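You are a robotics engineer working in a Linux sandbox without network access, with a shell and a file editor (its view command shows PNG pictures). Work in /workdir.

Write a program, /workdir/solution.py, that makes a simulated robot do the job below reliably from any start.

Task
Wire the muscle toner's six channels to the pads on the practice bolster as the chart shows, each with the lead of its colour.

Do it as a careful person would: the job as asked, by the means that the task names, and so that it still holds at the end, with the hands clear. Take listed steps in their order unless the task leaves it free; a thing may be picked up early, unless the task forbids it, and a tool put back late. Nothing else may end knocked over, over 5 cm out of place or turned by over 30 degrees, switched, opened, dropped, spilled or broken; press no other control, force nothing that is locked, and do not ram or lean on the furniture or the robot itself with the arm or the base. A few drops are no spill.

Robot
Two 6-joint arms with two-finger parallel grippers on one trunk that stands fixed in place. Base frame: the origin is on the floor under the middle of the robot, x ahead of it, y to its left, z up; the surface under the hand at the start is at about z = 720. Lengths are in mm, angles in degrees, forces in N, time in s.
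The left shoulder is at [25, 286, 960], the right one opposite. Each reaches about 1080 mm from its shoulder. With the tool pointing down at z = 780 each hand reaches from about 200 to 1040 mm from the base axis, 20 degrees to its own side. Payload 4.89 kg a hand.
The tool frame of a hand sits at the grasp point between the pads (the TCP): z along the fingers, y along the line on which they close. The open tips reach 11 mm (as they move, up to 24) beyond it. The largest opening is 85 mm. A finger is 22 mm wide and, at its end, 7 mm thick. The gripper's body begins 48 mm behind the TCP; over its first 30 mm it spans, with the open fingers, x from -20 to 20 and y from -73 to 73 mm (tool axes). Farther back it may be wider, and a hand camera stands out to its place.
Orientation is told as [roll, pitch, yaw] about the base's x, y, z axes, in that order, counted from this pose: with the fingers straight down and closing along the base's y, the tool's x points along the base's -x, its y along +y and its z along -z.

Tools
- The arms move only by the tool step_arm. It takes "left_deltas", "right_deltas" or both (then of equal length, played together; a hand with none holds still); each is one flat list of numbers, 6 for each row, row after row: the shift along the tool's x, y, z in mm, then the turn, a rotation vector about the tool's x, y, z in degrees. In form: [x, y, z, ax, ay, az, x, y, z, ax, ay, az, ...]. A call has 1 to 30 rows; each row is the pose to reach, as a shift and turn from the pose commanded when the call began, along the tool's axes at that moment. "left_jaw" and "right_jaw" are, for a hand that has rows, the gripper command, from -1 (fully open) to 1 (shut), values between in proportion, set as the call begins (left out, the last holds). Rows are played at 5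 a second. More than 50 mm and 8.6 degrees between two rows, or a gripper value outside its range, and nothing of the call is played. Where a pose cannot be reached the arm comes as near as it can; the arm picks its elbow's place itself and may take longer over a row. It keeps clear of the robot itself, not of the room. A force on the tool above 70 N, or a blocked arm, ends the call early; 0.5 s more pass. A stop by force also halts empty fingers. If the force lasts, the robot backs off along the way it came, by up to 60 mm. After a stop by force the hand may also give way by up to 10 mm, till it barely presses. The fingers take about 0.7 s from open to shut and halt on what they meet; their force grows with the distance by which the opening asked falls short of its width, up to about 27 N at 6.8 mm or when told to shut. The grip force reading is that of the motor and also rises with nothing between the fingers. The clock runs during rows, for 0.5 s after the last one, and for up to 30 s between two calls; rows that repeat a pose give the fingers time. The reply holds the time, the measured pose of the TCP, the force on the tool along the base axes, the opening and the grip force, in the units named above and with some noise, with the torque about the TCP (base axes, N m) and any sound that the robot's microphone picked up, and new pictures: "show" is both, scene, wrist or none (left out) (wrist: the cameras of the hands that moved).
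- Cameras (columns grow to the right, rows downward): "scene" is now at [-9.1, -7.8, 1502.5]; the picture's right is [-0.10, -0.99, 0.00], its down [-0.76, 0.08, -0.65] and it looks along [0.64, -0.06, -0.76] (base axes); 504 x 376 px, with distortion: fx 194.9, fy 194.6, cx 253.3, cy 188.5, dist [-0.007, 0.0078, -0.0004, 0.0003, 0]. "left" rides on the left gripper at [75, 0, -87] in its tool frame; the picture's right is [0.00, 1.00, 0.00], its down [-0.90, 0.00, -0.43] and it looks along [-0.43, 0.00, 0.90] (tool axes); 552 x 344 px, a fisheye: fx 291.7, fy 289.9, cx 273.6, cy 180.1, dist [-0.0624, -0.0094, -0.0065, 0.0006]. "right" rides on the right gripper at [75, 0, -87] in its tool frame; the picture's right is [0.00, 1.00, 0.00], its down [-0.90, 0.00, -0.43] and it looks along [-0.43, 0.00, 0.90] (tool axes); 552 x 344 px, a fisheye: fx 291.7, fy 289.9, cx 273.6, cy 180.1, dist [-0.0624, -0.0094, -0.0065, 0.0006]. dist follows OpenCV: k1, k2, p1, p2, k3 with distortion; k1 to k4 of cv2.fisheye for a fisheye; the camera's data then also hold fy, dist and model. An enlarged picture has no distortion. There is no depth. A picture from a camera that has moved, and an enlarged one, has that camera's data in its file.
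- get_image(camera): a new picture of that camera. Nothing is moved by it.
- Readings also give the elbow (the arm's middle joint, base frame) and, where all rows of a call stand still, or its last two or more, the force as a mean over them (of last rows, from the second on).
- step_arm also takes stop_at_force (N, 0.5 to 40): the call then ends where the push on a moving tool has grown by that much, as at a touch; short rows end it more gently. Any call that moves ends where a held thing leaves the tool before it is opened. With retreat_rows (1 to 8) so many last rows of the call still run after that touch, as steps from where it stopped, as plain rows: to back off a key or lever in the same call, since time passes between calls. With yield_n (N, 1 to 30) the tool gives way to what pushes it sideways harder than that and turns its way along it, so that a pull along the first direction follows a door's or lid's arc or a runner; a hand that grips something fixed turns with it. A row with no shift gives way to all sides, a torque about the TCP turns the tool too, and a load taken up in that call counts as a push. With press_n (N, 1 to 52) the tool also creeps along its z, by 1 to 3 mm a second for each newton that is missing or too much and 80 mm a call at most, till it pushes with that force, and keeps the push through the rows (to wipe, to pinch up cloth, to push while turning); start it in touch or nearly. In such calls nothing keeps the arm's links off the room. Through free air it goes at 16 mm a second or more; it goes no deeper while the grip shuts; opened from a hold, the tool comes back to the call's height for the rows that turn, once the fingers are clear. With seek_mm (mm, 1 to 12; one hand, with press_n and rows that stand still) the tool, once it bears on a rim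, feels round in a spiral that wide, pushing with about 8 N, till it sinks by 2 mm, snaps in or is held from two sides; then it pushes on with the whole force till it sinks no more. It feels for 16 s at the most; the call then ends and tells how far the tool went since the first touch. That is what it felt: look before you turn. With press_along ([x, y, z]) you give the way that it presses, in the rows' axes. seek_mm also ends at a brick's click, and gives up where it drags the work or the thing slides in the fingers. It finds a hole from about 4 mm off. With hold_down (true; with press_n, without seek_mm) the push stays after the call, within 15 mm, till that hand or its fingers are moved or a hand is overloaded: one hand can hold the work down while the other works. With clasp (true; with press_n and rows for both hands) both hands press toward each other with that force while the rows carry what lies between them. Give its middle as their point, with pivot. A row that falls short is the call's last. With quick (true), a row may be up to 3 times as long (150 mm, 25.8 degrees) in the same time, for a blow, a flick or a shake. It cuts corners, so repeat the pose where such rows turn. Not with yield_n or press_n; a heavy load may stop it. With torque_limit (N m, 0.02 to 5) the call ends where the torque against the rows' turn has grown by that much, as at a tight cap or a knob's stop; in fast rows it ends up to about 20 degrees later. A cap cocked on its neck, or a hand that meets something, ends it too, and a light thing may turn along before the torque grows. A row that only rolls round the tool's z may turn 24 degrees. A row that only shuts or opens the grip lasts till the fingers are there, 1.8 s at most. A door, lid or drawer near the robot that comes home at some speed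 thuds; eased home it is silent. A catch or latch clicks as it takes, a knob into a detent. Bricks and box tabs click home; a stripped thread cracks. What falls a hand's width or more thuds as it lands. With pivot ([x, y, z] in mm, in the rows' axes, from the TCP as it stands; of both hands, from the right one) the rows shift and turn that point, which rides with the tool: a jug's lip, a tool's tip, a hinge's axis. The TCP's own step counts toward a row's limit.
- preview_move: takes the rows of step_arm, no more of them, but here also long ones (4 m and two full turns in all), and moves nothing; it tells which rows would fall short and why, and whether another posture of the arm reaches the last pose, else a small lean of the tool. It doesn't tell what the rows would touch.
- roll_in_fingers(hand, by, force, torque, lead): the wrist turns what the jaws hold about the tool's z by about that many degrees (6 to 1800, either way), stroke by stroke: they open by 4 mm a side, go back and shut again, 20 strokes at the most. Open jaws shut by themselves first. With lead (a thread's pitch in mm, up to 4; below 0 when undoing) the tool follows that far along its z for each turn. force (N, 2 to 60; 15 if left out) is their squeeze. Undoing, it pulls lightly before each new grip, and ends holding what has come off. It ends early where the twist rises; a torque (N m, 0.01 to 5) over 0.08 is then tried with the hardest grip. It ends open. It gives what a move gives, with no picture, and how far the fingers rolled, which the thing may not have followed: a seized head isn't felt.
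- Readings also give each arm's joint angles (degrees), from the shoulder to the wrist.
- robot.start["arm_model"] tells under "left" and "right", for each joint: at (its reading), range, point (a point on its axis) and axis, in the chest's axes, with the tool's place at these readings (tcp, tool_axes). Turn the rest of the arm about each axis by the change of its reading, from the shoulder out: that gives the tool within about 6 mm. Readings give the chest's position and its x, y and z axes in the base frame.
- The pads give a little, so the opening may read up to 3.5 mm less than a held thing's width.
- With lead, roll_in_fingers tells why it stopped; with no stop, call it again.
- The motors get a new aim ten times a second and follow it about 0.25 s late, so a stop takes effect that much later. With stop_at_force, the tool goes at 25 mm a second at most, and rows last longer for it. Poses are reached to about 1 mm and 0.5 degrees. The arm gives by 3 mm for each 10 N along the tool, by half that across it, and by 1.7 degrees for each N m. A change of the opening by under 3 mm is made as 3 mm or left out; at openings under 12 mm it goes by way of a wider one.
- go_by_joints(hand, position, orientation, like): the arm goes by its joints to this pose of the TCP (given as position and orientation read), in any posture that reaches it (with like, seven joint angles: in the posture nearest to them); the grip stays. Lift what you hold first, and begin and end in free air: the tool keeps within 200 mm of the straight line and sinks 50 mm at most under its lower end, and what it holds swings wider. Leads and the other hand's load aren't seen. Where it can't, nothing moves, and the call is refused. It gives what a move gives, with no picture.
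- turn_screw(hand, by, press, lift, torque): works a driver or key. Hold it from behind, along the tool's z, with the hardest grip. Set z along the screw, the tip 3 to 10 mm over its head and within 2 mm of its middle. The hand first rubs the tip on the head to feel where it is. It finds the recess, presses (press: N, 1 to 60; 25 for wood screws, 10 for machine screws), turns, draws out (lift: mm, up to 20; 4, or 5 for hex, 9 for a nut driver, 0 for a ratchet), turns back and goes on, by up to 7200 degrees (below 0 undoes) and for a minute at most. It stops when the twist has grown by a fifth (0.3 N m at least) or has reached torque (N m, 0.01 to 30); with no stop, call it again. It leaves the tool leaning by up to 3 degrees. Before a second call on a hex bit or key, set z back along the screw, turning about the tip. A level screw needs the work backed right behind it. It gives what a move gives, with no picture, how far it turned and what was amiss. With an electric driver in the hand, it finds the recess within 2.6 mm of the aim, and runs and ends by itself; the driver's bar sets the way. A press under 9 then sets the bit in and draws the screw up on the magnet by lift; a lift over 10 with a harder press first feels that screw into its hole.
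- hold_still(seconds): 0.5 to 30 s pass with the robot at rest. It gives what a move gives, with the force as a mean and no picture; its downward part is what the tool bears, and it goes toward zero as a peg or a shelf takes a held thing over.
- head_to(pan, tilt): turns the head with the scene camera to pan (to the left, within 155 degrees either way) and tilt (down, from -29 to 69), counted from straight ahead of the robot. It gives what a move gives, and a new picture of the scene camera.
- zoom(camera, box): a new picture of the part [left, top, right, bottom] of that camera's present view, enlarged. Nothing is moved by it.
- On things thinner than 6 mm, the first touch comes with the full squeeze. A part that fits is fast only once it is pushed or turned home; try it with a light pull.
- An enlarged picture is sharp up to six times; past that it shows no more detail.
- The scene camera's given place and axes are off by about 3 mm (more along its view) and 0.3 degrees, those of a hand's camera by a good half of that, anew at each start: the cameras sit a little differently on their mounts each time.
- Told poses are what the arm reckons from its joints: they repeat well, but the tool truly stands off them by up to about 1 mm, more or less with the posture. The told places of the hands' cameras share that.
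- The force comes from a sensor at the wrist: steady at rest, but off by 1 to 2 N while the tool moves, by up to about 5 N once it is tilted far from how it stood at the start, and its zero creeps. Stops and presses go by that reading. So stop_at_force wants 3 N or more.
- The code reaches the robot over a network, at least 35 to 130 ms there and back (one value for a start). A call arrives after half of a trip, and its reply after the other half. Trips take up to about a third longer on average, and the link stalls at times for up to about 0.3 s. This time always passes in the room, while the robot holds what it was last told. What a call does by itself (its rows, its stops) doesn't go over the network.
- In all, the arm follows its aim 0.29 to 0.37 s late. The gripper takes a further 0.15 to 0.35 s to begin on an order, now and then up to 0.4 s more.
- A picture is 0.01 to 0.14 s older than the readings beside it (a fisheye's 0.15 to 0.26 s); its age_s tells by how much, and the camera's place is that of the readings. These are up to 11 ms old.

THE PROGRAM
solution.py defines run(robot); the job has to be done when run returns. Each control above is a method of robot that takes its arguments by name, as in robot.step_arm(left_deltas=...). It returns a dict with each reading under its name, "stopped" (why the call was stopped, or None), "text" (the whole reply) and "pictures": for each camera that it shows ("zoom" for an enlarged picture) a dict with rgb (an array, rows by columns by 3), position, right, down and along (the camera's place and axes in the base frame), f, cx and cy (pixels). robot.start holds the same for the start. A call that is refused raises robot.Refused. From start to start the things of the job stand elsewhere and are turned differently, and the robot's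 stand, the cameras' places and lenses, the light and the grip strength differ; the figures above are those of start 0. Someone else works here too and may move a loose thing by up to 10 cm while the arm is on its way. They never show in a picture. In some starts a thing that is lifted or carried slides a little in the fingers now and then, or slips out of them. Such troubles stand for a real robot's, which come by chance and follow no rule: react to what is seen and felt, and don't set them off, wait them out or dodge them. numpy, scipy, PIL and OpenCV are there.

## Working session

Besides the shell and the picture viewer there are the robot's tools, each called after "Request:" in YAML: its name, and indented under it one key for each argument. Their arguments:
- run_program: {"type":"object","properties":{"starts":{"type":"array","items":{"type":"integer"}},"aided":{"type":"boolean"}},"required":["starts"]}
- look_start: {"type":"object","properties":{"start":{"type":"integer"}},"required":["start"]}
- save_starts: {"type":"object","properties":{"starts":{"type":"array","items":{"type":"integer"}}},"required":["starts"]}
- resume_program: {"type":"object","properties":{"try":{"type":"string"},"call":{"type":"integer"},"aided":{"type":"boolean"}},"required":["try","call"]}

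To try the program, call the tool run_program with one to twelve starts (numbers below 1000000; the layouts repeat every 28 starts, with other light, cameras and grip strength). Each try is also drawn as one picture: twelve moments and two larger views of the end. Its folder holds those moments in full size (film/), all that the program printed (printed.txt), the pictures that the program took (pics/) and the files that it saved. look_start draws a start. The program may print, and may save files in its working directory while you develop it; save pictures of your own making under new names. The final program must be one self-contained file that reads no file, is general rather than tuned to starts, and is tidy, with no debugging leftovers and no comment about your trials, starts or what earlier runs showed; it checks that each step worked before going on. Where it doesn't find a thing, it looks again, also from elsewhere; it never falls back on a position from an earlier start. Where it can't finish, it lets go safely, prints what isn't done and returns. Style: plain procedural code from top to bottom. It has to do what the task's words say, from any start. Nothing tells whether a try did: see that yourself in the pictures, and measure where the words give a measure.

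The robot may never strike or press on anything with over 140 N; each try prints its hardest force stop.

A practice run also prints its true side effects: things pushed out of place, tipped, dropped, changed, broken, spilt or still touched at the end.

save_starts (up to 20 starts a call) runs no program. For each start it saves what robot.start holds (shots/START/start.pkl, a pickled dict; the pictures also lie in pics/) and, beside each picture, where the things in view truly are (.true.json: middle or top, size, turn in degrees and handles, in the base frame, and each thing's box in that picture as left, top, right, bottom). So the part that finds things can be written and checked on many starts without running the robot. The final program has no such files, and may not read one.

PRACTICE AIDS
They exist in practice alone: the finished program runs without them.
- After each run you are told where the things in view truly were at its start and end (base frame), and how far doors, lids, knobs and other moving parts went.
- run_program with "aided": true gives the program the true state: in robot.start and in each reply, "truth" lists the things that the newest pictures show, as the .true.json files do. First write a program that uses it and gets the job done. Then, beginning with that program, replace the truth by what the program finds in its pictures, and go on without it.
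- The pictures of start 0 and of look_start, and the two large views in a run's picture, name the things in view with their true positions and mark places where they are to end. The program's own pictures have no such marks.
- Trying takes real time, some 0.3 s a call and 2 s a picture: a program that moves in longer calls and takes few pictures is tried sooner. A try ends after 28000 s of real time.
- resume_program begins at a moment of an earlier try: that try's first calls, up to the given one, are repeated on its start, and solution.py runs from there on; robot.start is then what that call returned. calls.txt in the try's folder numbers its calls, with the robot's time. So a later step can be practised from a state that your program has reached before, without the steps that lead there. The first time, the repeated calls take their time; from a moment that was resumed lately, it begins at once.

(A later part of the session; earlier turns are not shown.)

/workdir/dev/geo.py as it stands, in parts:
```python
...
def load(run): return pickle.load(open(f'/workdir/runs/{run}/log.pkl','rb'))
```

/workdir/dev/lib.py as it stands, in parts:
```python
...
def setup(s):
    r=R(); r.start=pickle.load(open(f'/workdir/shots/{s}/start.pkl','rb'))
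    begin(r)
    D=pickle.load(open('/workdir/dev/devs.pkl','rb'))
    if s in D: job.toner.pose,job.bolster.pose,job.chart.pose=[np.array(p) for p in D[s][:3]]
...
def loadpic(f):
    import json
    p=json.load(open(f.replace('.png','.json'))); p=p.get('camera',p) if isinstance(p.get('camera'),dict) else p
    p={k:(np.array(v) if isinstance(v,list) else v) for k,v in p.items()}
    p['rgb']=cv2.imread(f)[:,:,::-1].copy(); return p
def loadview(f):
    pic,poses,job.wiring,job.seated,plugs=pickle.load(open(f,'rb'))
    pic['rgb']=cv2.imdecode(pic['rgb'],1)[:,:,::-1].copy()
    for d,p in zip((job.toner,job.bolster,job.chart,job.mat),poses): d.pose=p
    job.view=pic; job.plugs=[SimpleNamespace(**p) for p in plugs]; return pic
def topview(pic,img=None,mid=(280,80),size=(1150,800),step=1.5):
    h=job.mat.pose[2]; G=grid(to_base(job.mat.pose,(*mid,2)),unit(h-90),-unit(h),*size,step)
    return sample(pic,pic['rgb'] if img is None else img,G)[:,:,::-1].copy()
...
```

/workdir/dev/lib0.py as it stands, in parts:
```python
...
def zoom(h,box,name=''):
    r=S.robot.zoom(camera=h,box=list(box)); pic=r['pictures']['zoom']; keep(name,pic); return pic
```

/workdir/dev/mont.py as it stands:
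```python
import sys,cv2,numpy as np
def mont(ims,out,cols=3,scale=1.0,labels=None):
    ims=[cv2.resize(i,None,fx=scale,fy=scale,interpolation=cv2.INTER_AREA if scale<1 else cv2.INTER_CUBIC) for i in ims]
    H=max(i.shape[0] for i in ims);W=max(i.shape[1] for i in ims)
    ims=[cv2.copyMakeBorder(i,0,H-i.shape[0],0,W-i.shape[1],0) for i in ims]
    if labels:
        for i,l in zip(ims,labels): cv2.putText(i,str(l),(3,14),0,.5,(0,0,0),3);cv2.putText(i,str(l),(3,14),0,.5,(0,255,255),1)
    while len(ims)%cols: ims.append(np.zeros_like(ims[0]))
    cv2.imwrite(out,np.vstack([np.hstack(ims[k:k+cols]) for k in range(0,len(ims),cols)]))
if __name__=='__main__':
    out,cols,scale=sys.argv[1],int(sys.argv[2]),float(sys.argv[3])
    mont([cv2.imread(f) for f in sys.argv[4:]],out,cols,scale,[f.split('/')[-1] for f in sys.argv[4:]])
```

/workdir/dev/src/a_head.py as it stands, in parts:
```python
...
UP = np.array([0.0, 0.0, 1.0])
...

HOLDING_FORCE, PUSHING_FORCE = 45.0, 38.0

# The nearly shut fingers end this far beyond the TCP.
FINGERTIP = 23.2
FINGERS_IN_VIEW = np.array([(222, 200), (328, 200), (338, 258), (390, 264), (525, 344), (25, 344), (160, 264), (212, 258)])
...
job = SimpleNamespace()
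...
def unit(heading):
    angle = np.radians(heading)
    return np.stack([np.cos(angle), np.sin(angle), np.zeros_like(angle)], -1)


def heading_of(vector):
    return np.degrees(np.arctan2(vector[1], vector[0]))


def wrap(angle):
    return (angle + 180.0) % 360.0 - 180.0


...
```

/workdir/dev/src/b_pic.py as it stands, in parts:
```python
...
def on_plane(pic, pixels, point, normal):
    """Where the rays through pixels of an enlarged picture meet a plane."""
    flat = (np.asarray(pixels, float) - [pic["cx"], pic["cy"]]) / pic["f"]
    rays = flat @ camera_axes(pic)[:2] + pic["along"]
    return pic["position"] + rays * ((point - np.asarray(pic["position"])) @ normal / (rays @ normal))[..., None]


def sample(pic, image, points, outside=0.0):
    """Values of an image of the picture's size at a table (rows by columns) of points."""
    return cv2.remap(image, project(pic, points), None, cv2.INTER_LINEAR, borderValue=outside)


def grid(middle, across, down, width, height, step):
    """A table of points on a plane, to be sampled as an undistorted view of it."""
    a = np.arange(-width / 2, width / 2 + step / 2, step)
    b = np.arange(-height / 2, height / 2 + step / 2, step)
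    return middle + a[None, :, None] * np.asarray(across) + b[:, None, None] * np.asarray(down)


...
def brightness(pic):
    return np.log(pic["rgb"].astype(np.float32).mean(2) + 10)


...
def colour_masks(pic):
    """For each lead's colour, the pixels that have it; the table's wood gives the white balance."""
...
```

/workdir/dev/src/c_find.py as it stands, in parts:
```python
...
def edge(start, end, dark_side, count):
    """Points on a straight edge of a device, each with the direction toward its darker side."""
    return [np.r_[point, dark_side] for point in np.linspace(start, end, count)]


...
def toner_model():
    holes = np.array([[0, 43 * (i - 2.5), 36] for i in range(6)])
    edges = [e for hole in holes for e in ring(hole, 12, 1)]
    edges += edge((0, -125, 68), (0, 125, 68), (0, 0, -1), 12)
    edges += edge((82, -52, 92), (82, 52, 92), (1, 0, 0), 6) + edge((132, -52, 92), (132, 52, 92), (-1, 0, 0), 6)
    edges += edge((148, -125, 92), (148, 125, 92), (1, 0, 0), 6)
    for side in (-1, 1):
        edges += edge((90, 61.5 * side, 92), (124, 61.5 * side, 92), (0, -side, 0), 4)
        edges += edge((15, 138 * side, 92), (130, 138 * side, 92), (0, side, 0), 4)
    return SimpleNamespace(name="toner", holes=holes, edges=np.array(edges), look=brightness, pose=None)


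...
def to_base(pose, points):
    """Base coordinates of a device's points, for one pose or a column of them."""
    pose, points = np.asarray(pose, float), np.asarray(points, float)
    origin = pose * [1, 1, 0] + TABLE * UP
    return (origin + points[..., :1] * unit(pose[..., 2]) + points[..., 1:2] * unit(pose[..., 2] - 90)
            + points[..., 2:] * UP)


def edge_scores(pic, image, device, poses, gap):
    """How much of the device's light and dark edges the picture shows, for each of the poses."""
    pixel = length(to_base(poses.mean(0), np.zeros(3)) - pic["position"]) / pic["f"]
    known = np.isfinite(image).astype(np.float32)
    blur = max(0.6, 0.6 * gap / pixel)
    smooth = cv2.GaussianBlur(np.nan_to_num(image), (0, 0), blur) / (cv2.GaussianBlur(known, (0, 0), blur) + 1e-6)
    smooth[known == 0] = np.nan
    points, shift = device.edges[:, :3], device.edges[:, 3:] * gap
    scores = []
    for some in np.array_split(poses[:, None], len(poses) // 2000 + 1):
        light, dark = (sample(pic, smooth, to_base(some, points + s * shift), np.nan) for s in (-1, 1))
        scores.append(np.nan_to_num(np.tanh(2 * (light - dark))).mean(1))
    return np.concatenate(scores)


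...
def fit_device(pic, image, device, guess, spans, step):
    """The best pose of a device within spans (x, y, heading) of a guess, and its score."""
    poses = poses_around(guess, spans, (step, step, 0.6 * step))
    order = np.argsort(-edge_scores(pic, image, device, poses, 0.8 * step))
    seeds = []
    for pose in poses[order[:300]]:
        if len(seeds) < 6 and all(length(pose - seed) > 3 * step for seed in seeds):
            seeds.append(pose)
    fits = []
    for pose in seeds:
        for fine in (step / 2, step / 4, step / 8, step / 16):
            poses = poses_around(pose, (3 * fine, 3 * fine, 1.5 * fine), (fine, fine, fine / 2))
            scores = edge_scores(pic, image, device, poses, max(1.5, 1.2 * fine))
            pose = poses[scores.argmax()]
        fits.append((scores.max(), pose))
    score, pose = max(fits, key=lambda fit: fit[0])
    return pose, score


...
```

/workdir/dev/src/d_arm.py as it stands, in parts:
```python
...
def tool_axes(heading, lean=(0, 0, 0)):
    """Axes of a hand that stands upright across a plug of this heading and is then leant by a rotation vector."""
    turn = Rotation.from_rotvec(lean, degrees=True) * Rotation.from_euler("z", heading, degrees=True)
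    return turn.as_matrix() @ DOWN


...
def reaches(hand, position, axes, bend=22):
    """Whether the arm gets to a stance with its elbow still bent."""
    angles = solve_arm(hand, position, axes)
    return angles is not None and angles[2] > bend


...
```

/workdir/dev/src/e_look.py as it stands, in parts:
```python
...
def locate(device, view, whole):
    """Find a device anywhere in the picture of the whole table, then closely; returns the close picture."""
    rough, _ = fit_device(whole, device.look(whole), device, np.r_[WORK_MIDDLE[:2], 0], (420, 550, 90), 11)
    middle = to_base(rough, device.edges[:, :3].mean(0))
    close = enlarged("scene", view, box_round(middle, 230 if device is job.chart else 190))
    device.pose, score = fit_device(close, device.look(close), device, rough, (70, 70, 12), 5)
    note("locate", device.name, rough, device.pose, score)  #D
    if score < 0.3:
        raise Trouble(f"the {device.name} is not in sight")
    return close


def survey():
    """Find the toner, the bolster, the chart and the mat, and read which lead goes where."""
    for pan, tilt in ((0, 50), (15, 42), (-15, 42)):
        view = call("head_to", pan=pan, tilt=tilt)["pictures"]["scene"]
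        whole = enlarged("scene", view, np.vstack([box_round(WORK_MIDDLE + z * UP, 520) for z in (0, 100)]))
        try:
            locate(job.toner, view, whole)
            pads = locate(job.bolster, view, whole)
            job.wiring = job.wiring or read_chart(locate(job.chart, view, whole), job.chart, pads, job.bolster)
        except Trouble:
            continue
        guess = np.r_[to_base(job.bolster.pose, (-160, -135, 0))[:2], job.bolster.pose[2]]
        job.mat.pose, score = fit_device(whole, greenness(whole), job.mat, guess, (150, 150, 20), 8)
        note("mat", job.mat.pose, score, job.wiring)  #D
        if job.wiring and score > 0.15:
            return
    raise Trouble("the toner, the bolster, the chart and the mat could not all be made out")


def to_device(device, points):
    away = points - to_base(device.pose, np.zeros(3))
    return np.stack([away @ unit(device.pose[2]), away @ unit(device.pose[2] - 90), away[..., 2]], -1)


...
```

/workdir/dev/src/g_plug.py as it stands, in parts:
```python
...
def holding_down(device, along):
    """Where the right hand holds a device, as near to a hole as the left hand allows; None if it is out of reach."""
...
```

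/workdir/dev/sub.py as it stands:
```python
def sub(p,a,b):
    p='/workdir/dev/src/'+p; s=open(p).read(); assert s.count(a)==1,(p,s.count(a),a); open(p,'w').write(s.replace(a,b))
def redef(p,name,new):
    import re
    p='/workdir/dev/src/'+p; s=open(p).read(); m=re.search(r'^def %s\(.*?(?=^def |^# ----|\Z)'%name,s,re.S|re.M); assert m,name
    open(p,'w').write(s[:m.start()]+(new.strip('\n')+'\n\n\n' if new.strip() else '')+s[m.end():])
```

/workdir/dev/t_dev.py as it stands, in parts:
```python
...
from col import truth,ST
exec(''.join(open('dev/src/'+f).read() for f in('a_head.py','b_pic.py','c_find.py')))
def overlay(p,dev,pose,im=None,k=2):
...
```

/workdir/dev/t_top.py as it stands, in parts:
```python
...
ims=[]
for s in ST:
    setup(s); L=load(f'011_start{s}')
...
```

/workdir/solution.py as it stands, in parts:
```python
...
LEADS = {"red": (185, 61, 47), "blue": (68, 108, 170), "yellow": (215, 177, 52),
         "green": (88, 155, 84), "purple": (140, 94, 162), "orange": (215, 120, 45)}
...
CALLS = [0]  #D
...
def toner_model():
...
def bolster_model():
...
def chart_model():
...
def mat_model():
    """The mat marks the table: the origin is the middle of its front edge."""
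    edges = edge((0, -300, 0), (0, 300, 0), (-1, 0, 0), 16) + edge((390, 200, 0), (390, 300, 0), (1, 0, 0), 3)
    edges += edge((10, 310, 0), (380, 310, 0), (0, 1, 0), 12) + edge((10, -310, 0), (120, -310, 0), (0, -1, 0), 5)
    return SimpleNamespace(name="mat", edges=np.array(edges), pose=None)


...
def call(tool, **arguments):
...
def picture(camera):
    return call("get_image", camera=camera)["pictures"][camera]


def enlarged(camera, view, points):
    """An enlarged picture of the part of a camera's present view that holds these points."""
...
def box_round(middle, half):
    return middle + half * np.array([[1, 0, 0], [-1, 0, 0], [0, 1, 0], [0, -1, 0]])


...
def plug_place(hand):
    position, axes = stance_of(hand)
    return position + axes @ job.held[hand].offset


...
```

```bash
cd /workdir; cat > dev/lg.sh <<'E'
#!/bin/bash
# key lines of a try's log
for r in "$@"; do echo "== $r"; grep -v '  move\|  shift\|   push\|  plug \| fit \|locate\|likeness\| mat \|clutter\| close \| touch \| grip \| hole ' /workdir/runs/$r/log.txt | cut -c1-150; done
E
chmod +x dev/lg.sh; dev/lg.sh 021_start1 021_start3
cat > dev/tv.py <<'E'
exec(open('/workdir/dev/lib.py').read())
setup(1); ims=[]; lab=[]
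cols=int(sys.argv[1]); step=float(sys.argv[2])
for a in sys.argv[3:]:
    r,*sel=a.split(':')
    fs=sorted(glob.glob(f'/workdir/runs/{r}/view_*.pkl'))
    if sel: fs=[fs[int(i)] for i in sel[0].split(',')]
    for f in fs:
        p=loadview(f); im=topview(p,None,(300,80),(1150,780),step)
        for g in job.plugs:
            q=to_device(job.mat,g.place); cv2.circle(im,(int((q[1]-80+575)/step),int((300+390-q[0])/step)),int(30/step),(0,0,0),1)
        ims.append(im); lab.append(r+' '+f[-7:-4])
mont(ims,'/workdir/v/a.png',cols,1,lab)
E
python dev/tv.py 4 2.6 021_start1 021_start3
```

```text
== 021_start1
41#21 PICK left yellow along -5.0 raised 0.7 width 12.5 offset [-5.2, -0.0, 18.5]
42#22 lay yellow spot [-92.1, 195.7, 0.0]
86#40 START yellow toner depth 10.46 u 0.1 z 0.85 snap 1.0
86#40 HOME toner -21.5 1.0 push 0.0
121#61 PICK left yellow along -5.0 raised 0.8 width 12.0 offset [-5.1, -0.0, 18.1]
147#76 START yellow bolster depth 6.27 u -0.35 z 0.52 snap 0.0
150#79 HOME bolster 69.0 1.0 push 11.17
184#100 PICK left blue along -5.0 raised 0.7 width 12.0 offset [-5.0, -0.0, 18.3]
185#101 lay blue spot [-92.7, 175.8, 0.0]
224#119 START blue toner depth 8.53 u -0.14 z 0.78 snap 0.0
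227#121 HOME toner -64.5 1.0 push 9.13
263#142 PICK left green along -5.0 raised 0.6 width 12.0 offset [-4.9, -0.0, 18.5]
264#143 lay green spot [-92.4, 239.8, 0.0]
309#162 START green toner depth 7.58 u 0.2 z 0.0 snap 0.0
312#165 HOME toner 21.5 1.0 push 10.55
== 021_start3
41#21 PICK left purple along -5.0 raised 0.8 width 12.0 offset [-5.0, -0.0, 18.4]
42#22 lay purple spot [-100.1, 266.3, 0.0]
101#43 START purple toner depth 6.72 u 0.61 z 1.45 snap 0.0
106#48 HOME toner 64.5 1.0 push 35.74
142#69 PICK left purple along -5.0 raised 1.0 width 12.5 offset [-5.6, -0.0, 19.0]
170#83 START purple bolster depth 6.55 u -0.33 z 0.83 snap 0.0
175#87 HOME bolster 115.0 1.0 push 15.32
211#108 PICK left orange along -5.0 raised 0.6 width 12.0 offset [-5.2, -0.0, 19.0]
212#109 lay orange spot [-99.7, 280.3, 0.0]
267#134 START orange toner depth -2.65 u 5.04 z 12.19 snap 0.0
282#139 START orange toner depth -2.04 u 4.97 z 17.82 snap 0.0
303#144 START orange toner depth -0.72 u 3.92 z 19.13 snap 0.0
304#145 TROUBLE orange the orange plug does not go into the toner
344#171 PICK left orange along -5.0 raised 1.0 width 12.0 offset [-5.3, -0.0, 18.7]
345#172 lay orange spot [-100.0, 280.3, 0.0]
390#196 START orange toner depth 4.18 u 0.96 z 8.48 snap 0.0
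397#202 HOME toner 107.5 0.0 push 39.77
399#203 TROUBLE orange the orange plug did not snap into the toner
442#229 PICK left green along -5.0 raised 0.7 width 12.5 offset [-4.9, -0.0, 18.4]
443#230 lay green spot [-99.8, 224.3, 0.0]
496#251 START green toner depth 5.97 u -0.5 z 0.63 snap 0.0
500#255 HOME toner 21.5 1.0 push 26.16
535#276 PICK left green along -5.0 raised 0.9 width 12.5 offset [-4.6, -0.0, 18.3]
561#291 START green bolster depth 6.78 u -0.03 z 0.33 snap 0.0
564#294 HOME bolster -69.0 1.0 push 12.26
```

View /workdir/v/a.png

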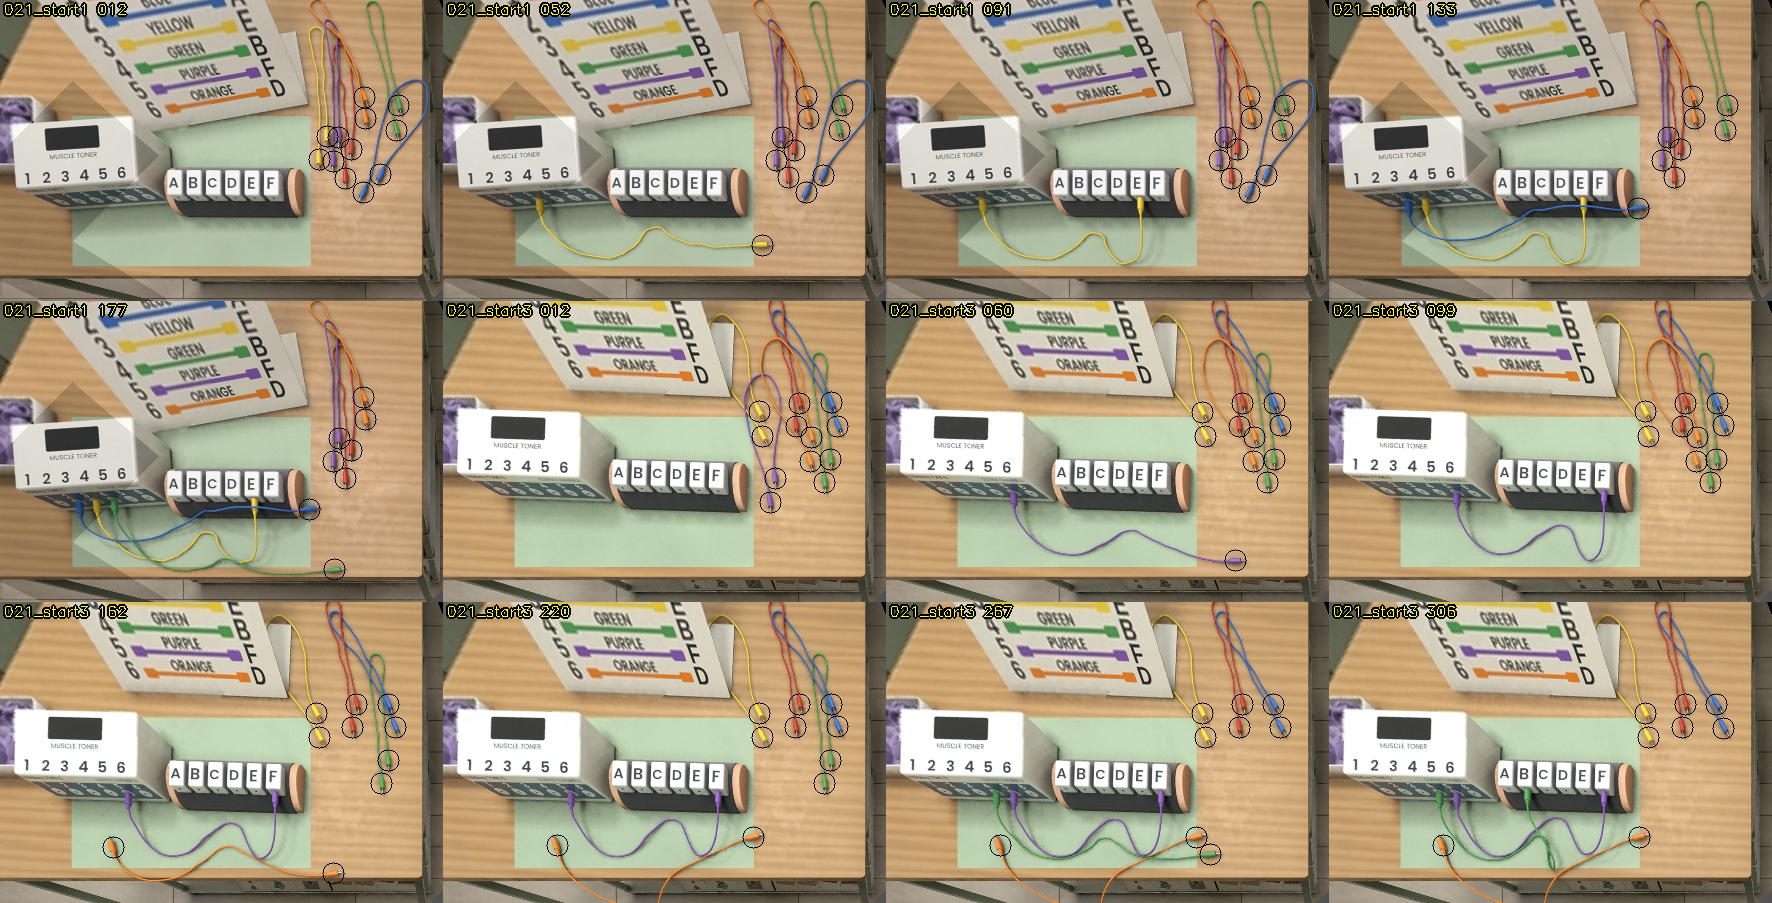

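```bash
cd /workdir; awk -F'[# ]' '$2>=120 && $2<=135' runs/021_start3/log.txt | cut -c1-260; awk -F'[# ]' '$2>=186 && $2<=199' runs/021_start3/log.txt | cut -c1-260;  grep -n "stopped" runs/021_start3/log.txt | grep -v "as much as was asked\|it sank" | cut -c1-260
```

```text
238#120   move left [889.0, 259.0, 855.0] off [-0.1, -0.2, 0.1] [0.0, 0.0, -47.0] F [-0.4, -0.8, 0.1] w 12.5 j7 -44.8 
238#121 fit toner [941.2, 233.5, -46.8] by [-63.4, -60.3, -0.2] score 0.23
241#122   move left [826.0, 199.0, 855.0] off [-0.5, -0.0, 0.3] [0.0, 0.0, -47.0] F [0.5, -0.1, -0.3] w 12.5 j7 -40.3 
241#123 fit toner [973.4, 264.1, -46.5] by [32.2, 30.6, 0.3] score 0.29
245#124   move right [860.0, 43.0, 938.0] off [-0.9, 0.8, 0.2] [-0.0, 60.0, -128.0] F [2.3, -2.7, 1.4] w 10.4 j7 157.8 
247#125   move right [918.0, 119.0, 848.0] off [0.8, -0.7, 0.5] [-0.0, 60.0, -128.0] F [2.5, -2.3, 1.7] w 10.4 j7 160.7 
249#126   shift right [-0.0, -0.0, -28.0] at [918.4, 117.7, 836.2] F [3.0, -2.4, 2.9] w 10.4 stopped in row 5 (right hand): the force on the tool changed by as much as was asked; the commanded pose now l
249#126 touch [0.5, -1.0, 3.1]
252#127   shift right [0.0, 0.0, 0.0] at [918.4, 117.4, 835.1] F [0.5, -5.2, 45.1] w 10.4 
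254#128   move left [867.0, 220.0, 775.0] off [-4.8, -2.5, 8.2] [-1.0, -0.0, -47.0] F [-21.1, -4.1, 20.5] w 12.0 j7 -42.4 
254#130 grip front 2.4 aside 0.15 wide 14.4 offset [-7.6, 0.2, 19.0]
254#130 hole 2.0 5.8 contrast 0.19
255#131   shift left [9.6, -5.1, -8.2] at [866.6, 217.1, 781.7] F [-46.4, 10.2, 35.0] w 12.0 
256#132   shift left [5.5, -5.0, -6.6] at [867.0, 217.0, 782.0] F [-10.7, 1.6, 9.8] w 12.0 stopped in row 2 (left hand): the force on the tool passed its limit at 85 N (the readings are from after the 
257#133   shift left [5.4, -5.0, -6.8] at [867.8, 216.7, 781.8] F [-33.0, 13.4, 25.2] w 12.0 
267#134   shift left [0.0, 0.0, 0.0] at [868.2, 207.1, 786.7] F [-0.7, -0.2, 0.0] w 12.0 the left tool went since the first touch: [0.2, -9.7, 4.9] | stopped in row 2 (left hand): it sank and bears again, or is held from two sides; the commanded pose is now th
267#134 START orange toner depth -2.65 u 5.04 z 12.19 snap 0.0
268#135   shift left [-5.5, 5.8, -0.0] at [862.4, 212.8, 785.6] F [0.4, -0.3, -0.1] w 12.0 
374#186   move right [860.0, 42.0, 938.0] off [-0.8, 0.7, -0.3] [0.0, 60.0, -127.0] F [2.9, -2.3, 1.8] w 10.4 j7 157.6 
376#187   move right [919.0, 118.0, 848.0] off [0.5, -0.1, 0.1] [-0.0, 60.0, -128.0] F [2.7, -2.3, 1.7] w 10.4 j7 161.3 
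378#188   shift right [-0.0, -0.0, -28.0] at [919.6, 117.6, 836.0] F [3.3, -1.8, 3.0] w 10.4 stopped in row 5 (right hand): the force on the tool changed by as much as was asked; the commanded pose now l
378#188 touch [1.0, -0.2, 2.9]
380#189   shift right [0.0, 0.0, 0.0] at [919.0, 116.8, 835.2] F [0.2, -5.3, 44.5] w 10.4 
382#190   move left [868.0, 219.0, 775.0] off [-3.2, -2.3, 7.3] [-0.0, -0.0, -47.0] F [-16.4, -3.9, 17.3] w 12.0 j7 -42.4 
382#192 grip front 1.3 aside -0.3 wide 14.7 offset [-6.6, -0.3, 18.7]
382#192 hole -7.4 -7.4 contrast 0.14
384#193   shift left [6.0, 0.0, -7.3] at [869.9, 218.5, 779.1] F [-14.2, 4.6, 23.5] w 12.0 
385#194   shift left [0.7, -1.6, -4.4] at [870.8, 219.3, 778.7] F [-24.7, 5.7, 33.3] w 12.0 
386#195   shift left [-0.1, -2.3, -4.0] at [870.7, 219.1, 778.5] F [-29.0, 10.6, 40.8] w 12.0 
390#196   shift left [0.0, 0.0, 0.0] at [874.7, 208.5, 783.0] F [-1.2, 1.7, -1.0] w 12.0 the left tool went since the first touch: [4.1, -10.4, 4.7] | stopped in row 2 (left hand): it sank and bears again, or is held from two sides; the commanded pose is now t
390#196 START orange toner depth 4.18 u 0.96 z 8.48 snap 0.0
391#197   shift left [1.7, -1.8, 0.0] at [874.7, 208.5, 782.9] F [-8.5, 6.9, 1.8] w 12.0 
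391#197    push 10.85 gap 28.76 right 4.2 44.5 546.82
392#198   shift left [1.7, -1.8, 0.0] at [874.7, 208.5, 782.9] F [-13.1, 11.8, 2.9] w 12.0 
392#198    push 17.58 gap 28.76 right 4.4 44.1 546.75
393#199   shift left [1.7, -1.8, 0.0] at [874.8, 208.5, 782.9] F [-20.0, 14.7, 2.9] w 12.0 
393#199    push 24.42 gap 28.69 right 4.18 44.1 546.75
177:256#132   shift left [5.5, -5.0, -6.6] at [867.0, 217.0, 782.0] F [-10.7, 1.6, 9.8] w 12.0 stopped in row 2 (left hand): the force on the tool passed its limit at 85 N (the readings are from after the 
```

```bash
cd /workdir; awk -F'[# ]' '($2>=36 && $2<=49)||($2>=251 && $2<=256)' runs/021_start3/log.txt | grep -v '  move' | cut -c1-170; grep " fit \| hole \| grip " runs/021_start*/log.txt | grep -v "score 0.[4-9]" | cut -d: -f2 | cut -c1-100
cat > dev/exp_base.py <<'E'


def resume(robot, folder, callno):
    import pickle
    begin_ = dict(robot.start)
    job.robot, job.now = robot, robot.start
    job.toner, job.bolster, job.chart, job.mat = toner_model(), bolster_model(), chart_model(), mat_model()
    state = pickle.loads(STATE)
    for k, v in state.items():
        if k in ("toner", "bolster", "chart", "mat"):
            getattr(job, k).pose = v
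        else:
            setattr(job, k, v)
    job.failures = dict.fromkeys(LEADS, 0)
    CALLS[0] = callno
    call("hold_still", seconds=0.5)
E
cat > dev/exp.sh <<'E'
#!/bin/bash
# exp.sh FILE TRY CALL
cd /workdir; python - "$@" <<'P'
import sys,glob,pickle
f,t,c=sys.argv[1],sys.argv[2],int(sys.argv[3])
exec(open('dev/lib.py').read())
st=None
with open(f'runs/{t}/state.pkl','rb') as h:
    while True:
        try: n,s=pickle.load(h)
        except EOFError: break
        if n<=c+1: st=s
s=int(t.split('start')[1]); 
try: setup(s)
except Exception: setup(0)
st['arms']=job.arms
out=''.join(open(x).read() for x in sorted(glob.glob('dev/src/[a-z]_*.py')))+'\nSTATE=%r\nCALLNO=%d\n'%(pickle.dumps(st),c)+open('dev/exp_base.py').read()+open(f).read()
open('solution.py','w').write(out)
P
E
cat > dev/x.py <<'E'
def run(robot):
    resume(robot, "", CALLNO)
    view = picture("scene")
    p = plug_place("left")
    for i in range(24):
        enlarged("scene", view, box_round(np.r_[p[:2], 790], 130))
        call("hold_still", seconds=0.5 if i < 8 else 0.9)
E
dev/exp.sh dev/x.py 021_start1 146; sed -n '144,149p' runs/021_start1/calls.txt | cut -c1-100
```

```text
77#36   shift right [0.0, 0.0, 0.0] at [885.2, 87.9, 835.3] F [-2.1, -5.0, 44.3] w 10.9 
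80#39 grip front 0.6 aside -0.05 wide 13.6 offset [-5.6, -0.1, 18.4]
80#39 hole 0.8 1.2 contrast 1.05
81#40   shift left [2.7, -4.5, 0.8] at [869.8, 215.8, 773.9] F [-0.4, 0.4, -0.5] w 12.0 
82#41   shift left [0.4, -0.5, 0.5] at [870.7, 215.6, 774.5] F [-0.3, -0.2, -0.7] w 12.0 
83#42   shift left [-0.5, -0.3, -0.1] at [869.7, 215.3, 774.6] F [-0.1, 0.3, -0.7] w 12.0 
101#43   shift left [0.0, 0.0, 0.0] at [878.4, 205.2, 776.2] F [-0.8, 2.0, -0.8] w 12.0 the left tool went since the first touch: [4.0, -5.6, 1.4] | stopped in row 2 (lef
101#43 START purple toner depth 6.72 u 0.61 z 1.45 snap 0.0
102#44   shift left [1.7, -1.8, 0.0] at [878.4, 205.3, 776.2] F [-9.0, 7.0, 0.5] w 12.0 
102#44    push 11.27 gap 23.61 right 2.69 43.8 543.12
103#45   shift left [1.7, -1.8, 0.0] at [878.5, 205.2, 776.2] F [-12.8, 9.4, 1.3] w 12.0 
103#45    push 15.62 gap 23.47 right 2.96 43.3 543.04
104#46   shift left [1.7, -1.8, 0.0] at [878.7, 205.1, 776.2] F [-18.9, 14.4, 2.4] w 12.0 
104#46    push 23.44 gap 23.26 right 3.1 43.2 543.04
105#47   shift left [1.7, -1.8, 0.0] at [880.8, 203.5, 775.4] F [-21.7, 16.7, 0.4] w 12.0 
105#47    push 27.04 gap 20.65 right 3.25 43.6 543.04
106#48   shift left [1.7, -1.8, 0.0] at [881.3, 203.2, 775.2] F [-27.5, 23.2, 1.2] w 12.0 heard: snap
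106#48    push 35.74 gap 20.09 right 3.59 43.0 543.04
106#48 HOME toner 64.5 1.0 push 35.74
108#49   shift left [-8.2, 8.7, -0.0] at [880.9, 203.1, 775.1] F [6.3, -3.3, -3.7] w 12.0 
496#251   shift left [0.0, 0.0, 0.0] at [910.5, 235.0, 775.3] F [-1.2, 0.0, -0.6] w 12.5 the left tool went since the first touch: [4.4, -4.0, 0.7] | stopped in row 2 (le
496#251 START green toner depth 5.97 u -0.5 z 0.63 snap 0.0
497#252   shift left [1.7, -1.8, 0.0] at [910.6, 234.9, 775.5] F [-6.9, 4.8, 1.1] w 12.5 
497#252    push 8.24 gap 24.61 right 1.19 45.3 550.41
498#253   shift left [1.7, -1.8, 0.0] at [910.7, 234.8, 775.5] F [-11.7, 7.5, 3.3] w 12.5 
498#253    push 13.51 gap 24.47 right 1.33 45.2 550.41
499#254   shift left [1.7, -1.8, 0.0] at [912.4, 232.7, 775.5] F [-13.8, 8.1, 4.1] w 12.5 
499#254    push 15.39 gap 21.78 right 1.46 45.1 550.34
500#255   shift left [1.7, -1.8, 0.0] at [913.6, 231.4, 775.1] F [-23.1, 14.1, 5.9] w 12.5 heard: snap
500#255    push 26.16 gap 20.01 right 1.71 44.5 550.34
500#255 HOME toner 21.5 1.0 push 26.16
501#256   shift left [-6.0, 6.3, -0.0] at [913.6, 231.2, 774.9] F [10.4, -7.6, -3.6] w 12.0 
61#31 fit toner [920.2, 306.9, -40.9] by [-9.4, -7.8, 0.0] score 0.25
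76#38 grip front -0.8 aside -1.65 wide 8.3 offset [-4.4, -1.7, 18.5]
76#38 hole -1.8 0.4 contrast 1.09
141#73 grip front -1.2 aside -1.05 wide 12.0 offset [-3.9, -1.1, 18.1]
141#73 hole -1.2 -0.8 contrast 0.45
204#110 fit toner [919.6, 305.7, -41.2] by [-9.7, -8.8, -0.2] score 0.24
219#117 grip front 0.3 aside -1.55 wide 7.7 offset [-5.3, -1.6, 18.3]
219#117 hole -3.0 0.2 contrast 0.9
289#153 fit toner [920.2, 307.9, -40.8] by [-9.1, -6.6, 0.2] score 0.24
304#160 grip front 1.0 aside -1.7 wide 9.4 offset [-5.9, -1.7, 18.5]
304#160 hole -1.2 0.8 contrast 0.95
66#32 fit toner [941.8, 234.4, -46.7] by [-4.7, -4.7, -0.2] score 0.25
80#39 grip front 0.6 aside -0.05 wide 13.6 offset [-5.6, -0.1, 18.4]
80#39 hole 0.8 1.2 contrast 1.05
162#81 grip front 0.5 aside -0.05 wide 14.2 offset [-6.1, -0.1, 19.0]
162#81 hole -0.2 -0.2 contrast 0.44
236#119 fit toner [1004.6, 293.8, -46.6] by [58.1, 54.7, -0.2] score 0.28
238#121 fit toner [941.2, 233.5, -46.8] by [-63.4, -60.3, -0.2] score 0.23
241#123 fit toner [973.4, 264.1, -46.5] by [32.2, 30.6, 0.3] score 0.29
254#130 grip front 2.4 aside 0.15 wide 14.4 offset [-7.6, 0.2, 19.0]
254#130 hole 2.0 5.8 contrast 0.19
364#181 fit toner [1004.9, 292.9, -46.1] by [57.5, 55.0, 0.0] score 0.28
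367#183 fit toner [941.2, 232.2, -46.3] by [-63.8, -60.6, -0.2] score 0.25
369#185 fit toner [974.3, 263.2, -46.6] by [33.1, 30.9, -0.3] score 0.29
382#192 grip front 1.3 aside -0.3 wide 14.7 offset [-6.6, -0.3, 18.7]
382#192 hole -7.4 -7.4 contrast 0.14
467#240 fit toner [941.2, 231.9, -46.3] by [-5.9, -5.9, -0.2] score 0.24
481#247 grip front 0.8 aside -0.15 wide 8.2 offset [-5.7, -0.2, 18.4]
481#247 hole -1.0 1.2 contrast 1.06
555#288 grip front 0.3 aside -0.1 wide 8.7 offset [-4.9, -0.1, 18.3]
555#288 hole -1.2 0.2 contrast 0.41
144 266.7 s step_arm
145 270.9 s step_arm
146 275.0 s step_arm
147 278.9 s step_arm
148 279.0 s get_image
149 280.5 s step_arm
```

Request:
resume_program:
  try: "runs/021_start1"
  call: 147

```text
start 1: the program ran to its end; ended at 316 s after 50 calls; force stops 0; side effects: toner green lead a is still touched; picture: runs/022_start1/film.png
truly, at the start (base frame, mm): red toner lead middle [706.0, -300.0, 723.0]; red toner plug middle [561.0, -153.0, 726.0], turned 47.0 degrees; red toner plug middle [602.0, -216.0, 726.0], turned 40.0 degrees; blue toner lead middle [563.0, -345.0, 723.0]; blue toner plug middle [501.0, -157.0, 726.0], turned 20.0 degrees; blue toner plug middle [502.0, -221.0, 726.0], turned 20.0 degrees; yellow toner lead middle [783.0, -280.0, 722.0]; yellow toner plug middle [642.0, -138.0, 726.0], turned 46.0 degrees; yellow toner plug middle [669.0, -194.0, 726.0], turned 47.0 degrees; green toner lead middle [719.0, -449.0, 722.0]; green toner plug middle [554.0, -334.0, 726.0], turned 58.0 degrees; green toner plug middle [594.0, -384.0, 726.0], turned 58.0 degrees; purple toner lead middle [753.0, -306.0, 728.0]; purple toner plug middle [613.0, -161.0, 726.0], turned 43.0 degrees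; purple toner plug middle [646.0, -215.0, 726.0], turned 44.0 degrees; orange toner lead middle [807.0, -384.0, 727.0]
truly, at the end (base frame, mm): red toner lead middle [706.0, -300.0, 723.0]; red toner plug middle [560.0, -154.0, 726.0], turned 47.0 degrees; red toner plug middle [601.0, -216.0, 726.0], turned 40.0 degrees; blue toner lead middle [745.0, 205.0, 751.0]; blue toner plug middle [955.0, 368.0, 756.0], turned -131.0 degrees; blue toner plug middle [565.0, -36.0, 732.0], turned 150.0 degrees; yellow toner lead middle [709.0, 248.0, 734.0]; yellow toner plug middle [926.0, 336.0, 756.0], turned -131.0 degrees; yellow toner plug middle [636.0, 54.0, 776.0], turned -135.0 degrees; green toner lead middle [431.0, -52.0, 1108.0]; green toner plug middle [468.0, -8.0, 1391.0], turned -41.0 degrees; green toner plug middle [426.0, -49.0, 789.0], turned 124.0 degrees; purple toner lead middle [753.0, -306.0, 728.0]; purple toner plug middle [613.0, -161.0, 726.0], turned 43.0 degrees; purple toner plug middle [646.0, -215.0, 726.0], turned 44.0 degrees; orange toner lead middle [807.0, -384.0, 727.0]
```

```bash
cd /workdir; cat > dev/t_sw.py <<'E'
exec(open('dev/lib.py').read())
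setup(1); loadview('runs/021_start1/view_133.pkl')
T={int(l.split()[0]):l.split()[1] for l in open('runs/022_start1/calls.txt') if l[0].isdigit()}
for f in sorted(glob.glob('runs/022_start1/pics/*zoom.png')):
    n=int(f.split('/')[-1][:3])
    if n<148: continue
    p=loadpic(f); m=colour_masks(p)['green']; t=cv2.blur(m,(13,13)); y,x=np.unravel_index(t.argmax(),t.shape)
    print(n,T.get(n),to_device(job.bolster,on_plane(p,(x,y),np.array([0,0,789.]),UP))[:2].round(), end=' | ')
print(to_device(job.bolster,np.array([[468,-8,1391],[426,-49,789.]])))
E
python dev/t_sw.py
```

```text
179 301.0 [-98. 241.] | 181 302.6 [-97. 269.] | 183 304.2 [-74. 310.] | 185 305.8 [-63. 313.] | 187 307.4 [-72. 281.] | 189 309.0 [-93. 253.] | 191 310.6 [-96. 270.] | 193 312.2 [-82. 300.] | 195 313.9 [-69. 310.] | 197 315.4 [-73. 308.] | 199 None [-76. 304.] | 201 None [-81. 297.] | 204 None [-83. 290.] | 206 None [-82. 284.] | 208 None [-82. 284.] | 210 None [-82. 284.] | 212 None [-82. 284.] | 214 None [-82. 284.] | 216 None [-82. 284.] | 218 None [-82. 284.] | 220 None [-82. 284.] | 222 None [-82. 284.] | 225 None [-82. 284.] | 227 None [-82. 284.] | [[-92.01900958 236.7045353  671.        ]
 [-92.5852689  295.39592607  69.        ]]
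```

```bash
cd /workdir; cat > dev/t_fit.py <<'E'
exec(open('dev/lib.py').read())
setup(1); ims=[]
p=loadpic('runs/020_start1/pics/037_left.png')
pose=(919.6,306,-40.9)
im=sample(p,p['rgb'],to_base(pose,grid(np.array([0,0,46.]),(0,1,0),(0,0,-1),320,110,0.3)))[:,:,::-1].copy()
for u in range(-140,141,10): cv2.line(im,(int((u+160)/.3),0),(int((u+160)/.3),12 if u%50 else 30),(0,0,255),1)
for z in range(0,100,10): cv2.line(im,(0,int((101-z)/.3)),(12 if z%50 else 30,int((101-z)/.3)),(0,0,255),1)
ims.append(im)
import os
f=[f for f in sorted(glob.glob('runs/021_start3/pics/*left.png'))]; print([x[-12:-9] for x in f])
ims.append(np.hstack([cv2.imread(f[i]) for i in (5,8)]))
mont(ims,'v/a.png',1,1)
E
python dev/t_fit.py
```

```text
['000', '018', '040', '048', '079', '092', '099', '124', '143', '145', '147', '154', '194', '211', '213', '215', '222', '254', '272', '278', '303', '315', '321']
```

View /workdir/v/a.png

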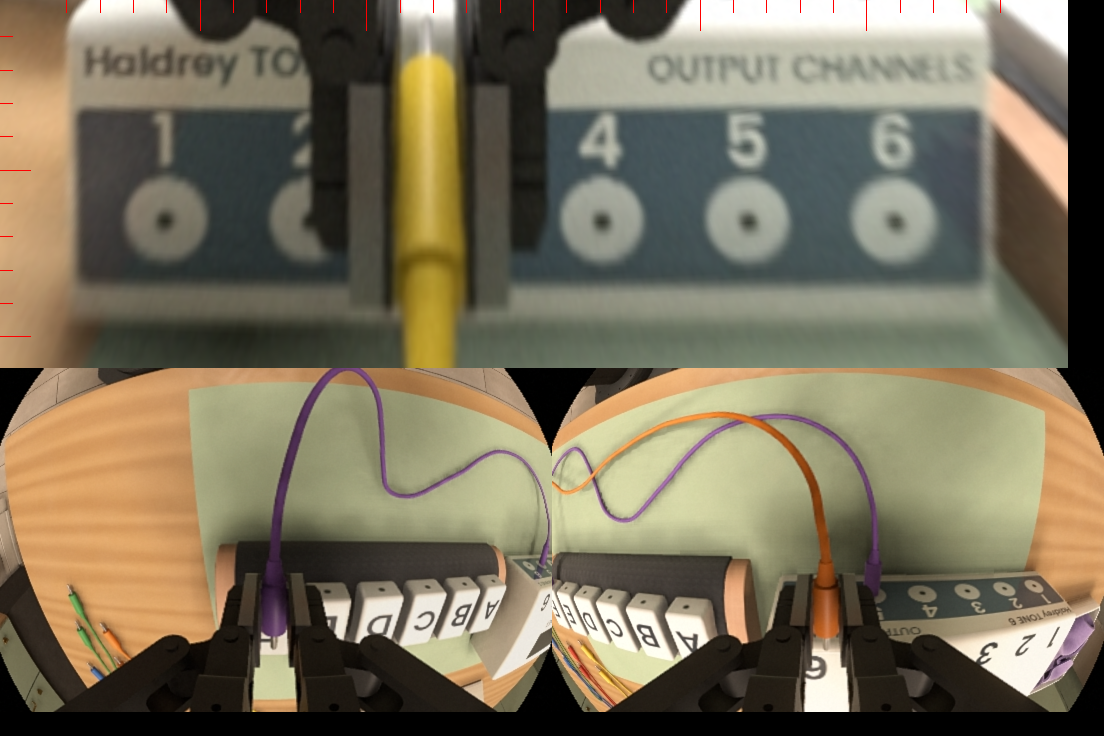

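```bash
cd /workdir; python - <<'E'
exec(open('/workdir/dev/sub.py').read())
sub('c_find.py','''        edges += edge((90, 61.5 * side, 92)''','''        edges += edge((0, 135 * side, 24), (0, 135 * side, 60), (0, -side, 0), 4)
        edges += edge((90, 61.5 * side, 92)''')
sub('c_find.py','''        scores.append(np.nan_to_num(np.tanh(2 * (light - dark))).mean(1))''','''        contrast = np.tanh(2 * (light - dark))
        scores.append((np.nansum(contrast, 1) + 0.1) / (np.isfinite(contrast).sum(1) + 0.2 * len(points)))''')
sub('c_find.py','''            scores = edge_scores(pic, image, device, poses, max(1.5, 1.2 * fine))
''','''            poses = np.clip(poses, np.subtract(guess, spans), np.add(guess, spans))
            scores = edge_scores(pic, image, device, poses, max(1.5, 1.2 * fine))
''')
sub('c_find.py','(np.nansum(contrast, 1) + 0.1)','np.nansum(contrast, 1)')
E
cat > dev/t_fit2.py <<'E'
exec(open('dev/lib.py').read())
setup(1)
for r in sys.argv[1:]:
    loadview(sorted(glob.glob(f'runs/{r}/view_*.pkl'))[0])
    for f in sorted(glob.glob(f'runs/{r}/pics/*left.png')):
        p=loadpic(f)
        for d in (job.toner,job.bolster):
            q=to_device(d,p['position'])
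            if -170<q[0]<-90 and abs(q[1])<150 and 200<q[2]<270 and abs(wrap(heading_of(p['right'])-d.pose[2]-90))<10:
                hid=cv2.dilate(sum(colour_masks(p).values()),None,iterations=2); cv2.fillPoly(hid,[FINGERS_IN_VIEW],1)
                im=brightness(p); im[hid>0]=np.nan
                a,sa=fit_device(p,im,d,d.pose,(16,16,5),4); b,sb=fit_device(p,im,d,d.pose,(110,110,12),5)
                al=max(fit_device(p,im,d,a+k*np.r_[unit(a[2]-90)[:2],0]*44,(8,8,3),4)[1] for k in (-2,-1,1,2))
                print(f[5:-9],d.name[0],round(q[1]),(a-d.pose).round(1),round(sa,2),(b-d.pose).round(1),round(sb,2),'alias',round(al,2))
E
python dev/t_fit2.py 020_start1 021_start1 021_start3
```

```text
020_start1/pics/037 t -20 [-9.8 -7.5  0. ] 0.41 [-9.7 -7.5  0. ] 0.41 alias 0.27
020_start1/pics/091 t 64 [-9.2 -6.8  0. ] 0.42 [-9.4 -6.9  0. ] 0.41 alias 0.27
020_start1/pics/143 t -107 [-10.   -9.5  -0.1] 0.35 [-10.   -9.4  -0.2] 0.35 alias 0.3
021_start1/pics/037 t -21 [-9.5 -7.8  0.1] 0.41 [-9.4 -7.8  0. ] 0.41 alias 0.26
021_start1/pics/080 b 71 [-8.  -3.8  0.2] 0.53 [-7.8 -3.8  0.2] 0.53 alias 0.39
021_start1/pics/131 t -63 [-9.5 -8.   0. ] 0.38 [-9.4 -7.8  0. ] 0.38 alias 0.26
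021_start1/pics/179 t 23 [-9.2 -7.   0. ] 0.41 [-9.4 -6.9  0. ] 0.41 alias 0.24
021_start3/pics/040 t 65 [-5.5 -5.  -0.3] 0.43 [-5.6 -5.  -0.3] 0.43 alias 0.32
021_start3/pics/092 b 117 [-4.  -1.5  0. ] 0.54 [-4.1 -1.6  0. ] 0.54 alias 0.44
021_start3/pics/143 t 108 [-4.2 -4.2 -0. ] 0.42 [-4.1 -4.1 -0.2] 0.42 alias 0.34
021_start3/pics/145 t 28 [-5.8 -5.5 -0.3] 0.4 [-5.6 -5.3 -0.3] 0.4 alias 0.27
021_start3/pics/147 t 116 [-4.5 -4.5 -0. ] 0.42 [-4.4 -4.4  0. ] 0.42 alias 0.34
021_start3/pics/211 t 110 [-3.5 -5.8  0.4] 0.42 [-3.4 -5.6  0.3] 0.42 alias 0.34
021_start3/pics/213 t 30 [-5.2 -6.8  0.2] 0.42 [-5.3 -6.9  0.3] 0.42 alias 0.27
021_start3/pics/215 t 118 [-3.5 -6.   0.4] 0.41 [-3.4 -5.9  0.5] 0.41 alias 0.35
021_start3/pics/272 t 25 [-5.2 -7.2  0.3] 0.42 [-5.3 -7.2  0.3] 0.42 alias 0.27
021_start3/pics/315 b -67 [-4.5 -2.2 -0.2] 0.52 [-4.4 -2.2 -0.2] 0.52 alias 0.4
```

```bash
cd /workdir; python - <<'E'
exec(open('/workdir/dev/sub.py').read())
sub('a_head.py','FINGERTIP = 23.2','FINGERTIP = 24.0')
sub('a_head.py','45.0, 38.0','50.0, 48.0')
sub('e_look.py','if score < 0.3:','if score < 0.25:')
sub('e_look.py','score > 0.15:\n            return\n','score > 0.12:\n            return\n')
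E
cat > dev/t_n.py <<'E'
exec(open('dev/lib.py').read())
import json
for s in range(20):
    setup(s)
    T=[t for t in json.load(open(f'shots/{s}/pics/000_scene.true.json'))['things'] if t['name']=='muscle toner']
    if not T: print(s,'no toner'); continue
    t=T[0]; h=wrap(t['yaw']+90); h=h if abs(wrap(h+45))<90 else wrap(h+180)
    job.toner.pose=P0=np.r_[np.array(t['centre'][:2])-74.5*unit(h)[:2],h]
    for need in range(-40,80,5):
        job.toner.pose=P0+np.r_[need*unit(h-90)[:2],0]
        if holding_down(job.toner,107): break
    job.toner.pose=P0; out=[]
    for v0 in (20,45,70):
        for lean in range(0,90,5):
            ax=tool_axes(h,lean*unit(h-90)); p=to_base(P0,(v0,-152,76))-24*ax[:,2]
            if reaches('left',p,ax,15) and reaches('left',p+40*UP,ax,10): break
        out.append(lean)
    print(s,P0.round(),'need',need,'lean',out)
E
python dev/t_n.py
```

```text
0 no toner
1 no toner
2 no toner
3 no toner
4 no toner
5 no toner
6 no toner
7 no toner
8 no toner
9 no toner
10 no toner
11 no toner
12 no toner
13 no toner
14 no toner
15 no toner
16 no toner
17 no toner
18 no toner
19 no toner
```

```bash
cd /workdir; python - <<'E'
import json,glob
for f in glob.glob('shots/7/pics/*.true.json'): print(f,[t['name'] for t in json.load(open(f))['things']])
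E
python - <<'E'
s=open('/workdir/dev/t_n.py').read()
s=s.replace("for s in range(20):","for s in ST:")
a=s.index("    T=[t"); b=s.index("    for need")
s=s[:a]+"    P0=job.toner.pose; h=P0[2]\n"+s[b:]
open('/workdir/dev/t_n.py','w').write(s)
E
python dev/t_n.py
```

```text
shots/7/pics/000_scene.true.json ['red toner lead', 'red toner plug', 'red toner plug', 'blue toner lead', 'blue toner plug', 'blue toner plug', 'yellow toner lead', 'yellow toner plug', 'yellow toner plug', 'green toner lead', 'green toner plug', 'green toner plug', 'purple toner lead', 'purple toner plug', 'purple toner plug', 'orange toner lead']
shots/7/pics/000_right.true.json ['red toner lead', 'red toner plug', 'red toner plug', 'blue toner lead', 'blue toner plug', 'blue toner plug', 'yellow toner lead', 'yellow toner plug', 'yellow toner plug', 'green toner lead', 'green toner plug', 'green toner plug', 'purple toner lead', 'purple toner plug', 'purple toner plug', 'orange toner lead']
shots/7/pics/000_left.true.json ['red toner lead', 'red toner plug', 'red toner plug', 'blue toner lead', 'blue toner plug', 'blue toner plug', 'yellow toner lead', 'yellow toner plug', 'yellow toner plug', 'green toner lead', 'green toner plug', 'green toner plug', 'purple toner lead', 'purple toner plug', 'purple toner plug', 'orange toner lead']
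1 [931. 314. -41.] need -40 lean [25, 30, 35]
2 [962. 412. -47.] need 20 lean [85, 85, 85]
3 [946. 239. -46.] need -40 lean [35, 40, 55]
4 [979. 349. -45.] need -5 lean [85, 85, 85]
5 [946. 372. -51.] need -25 lean [50, 85, 85]
6 [971. 354. -49.] need -15 lean [85, 85, 85]
7 [980. 409. -47.] need 30 lean [85, 85, 85]
8 [944. 304. -44.] need -40 lean [30, 40, 50]
9 [973. 339. -46.] need -20 lean [55, 85, 85]
12 [969. 350. -46.] need -15 lean [50, 85, 85]
16 [967. 421. -44.] need 30 lean [55, 85, 85]
17 [958. 273. -46.] need -40 lean [40, 50, 85]
```

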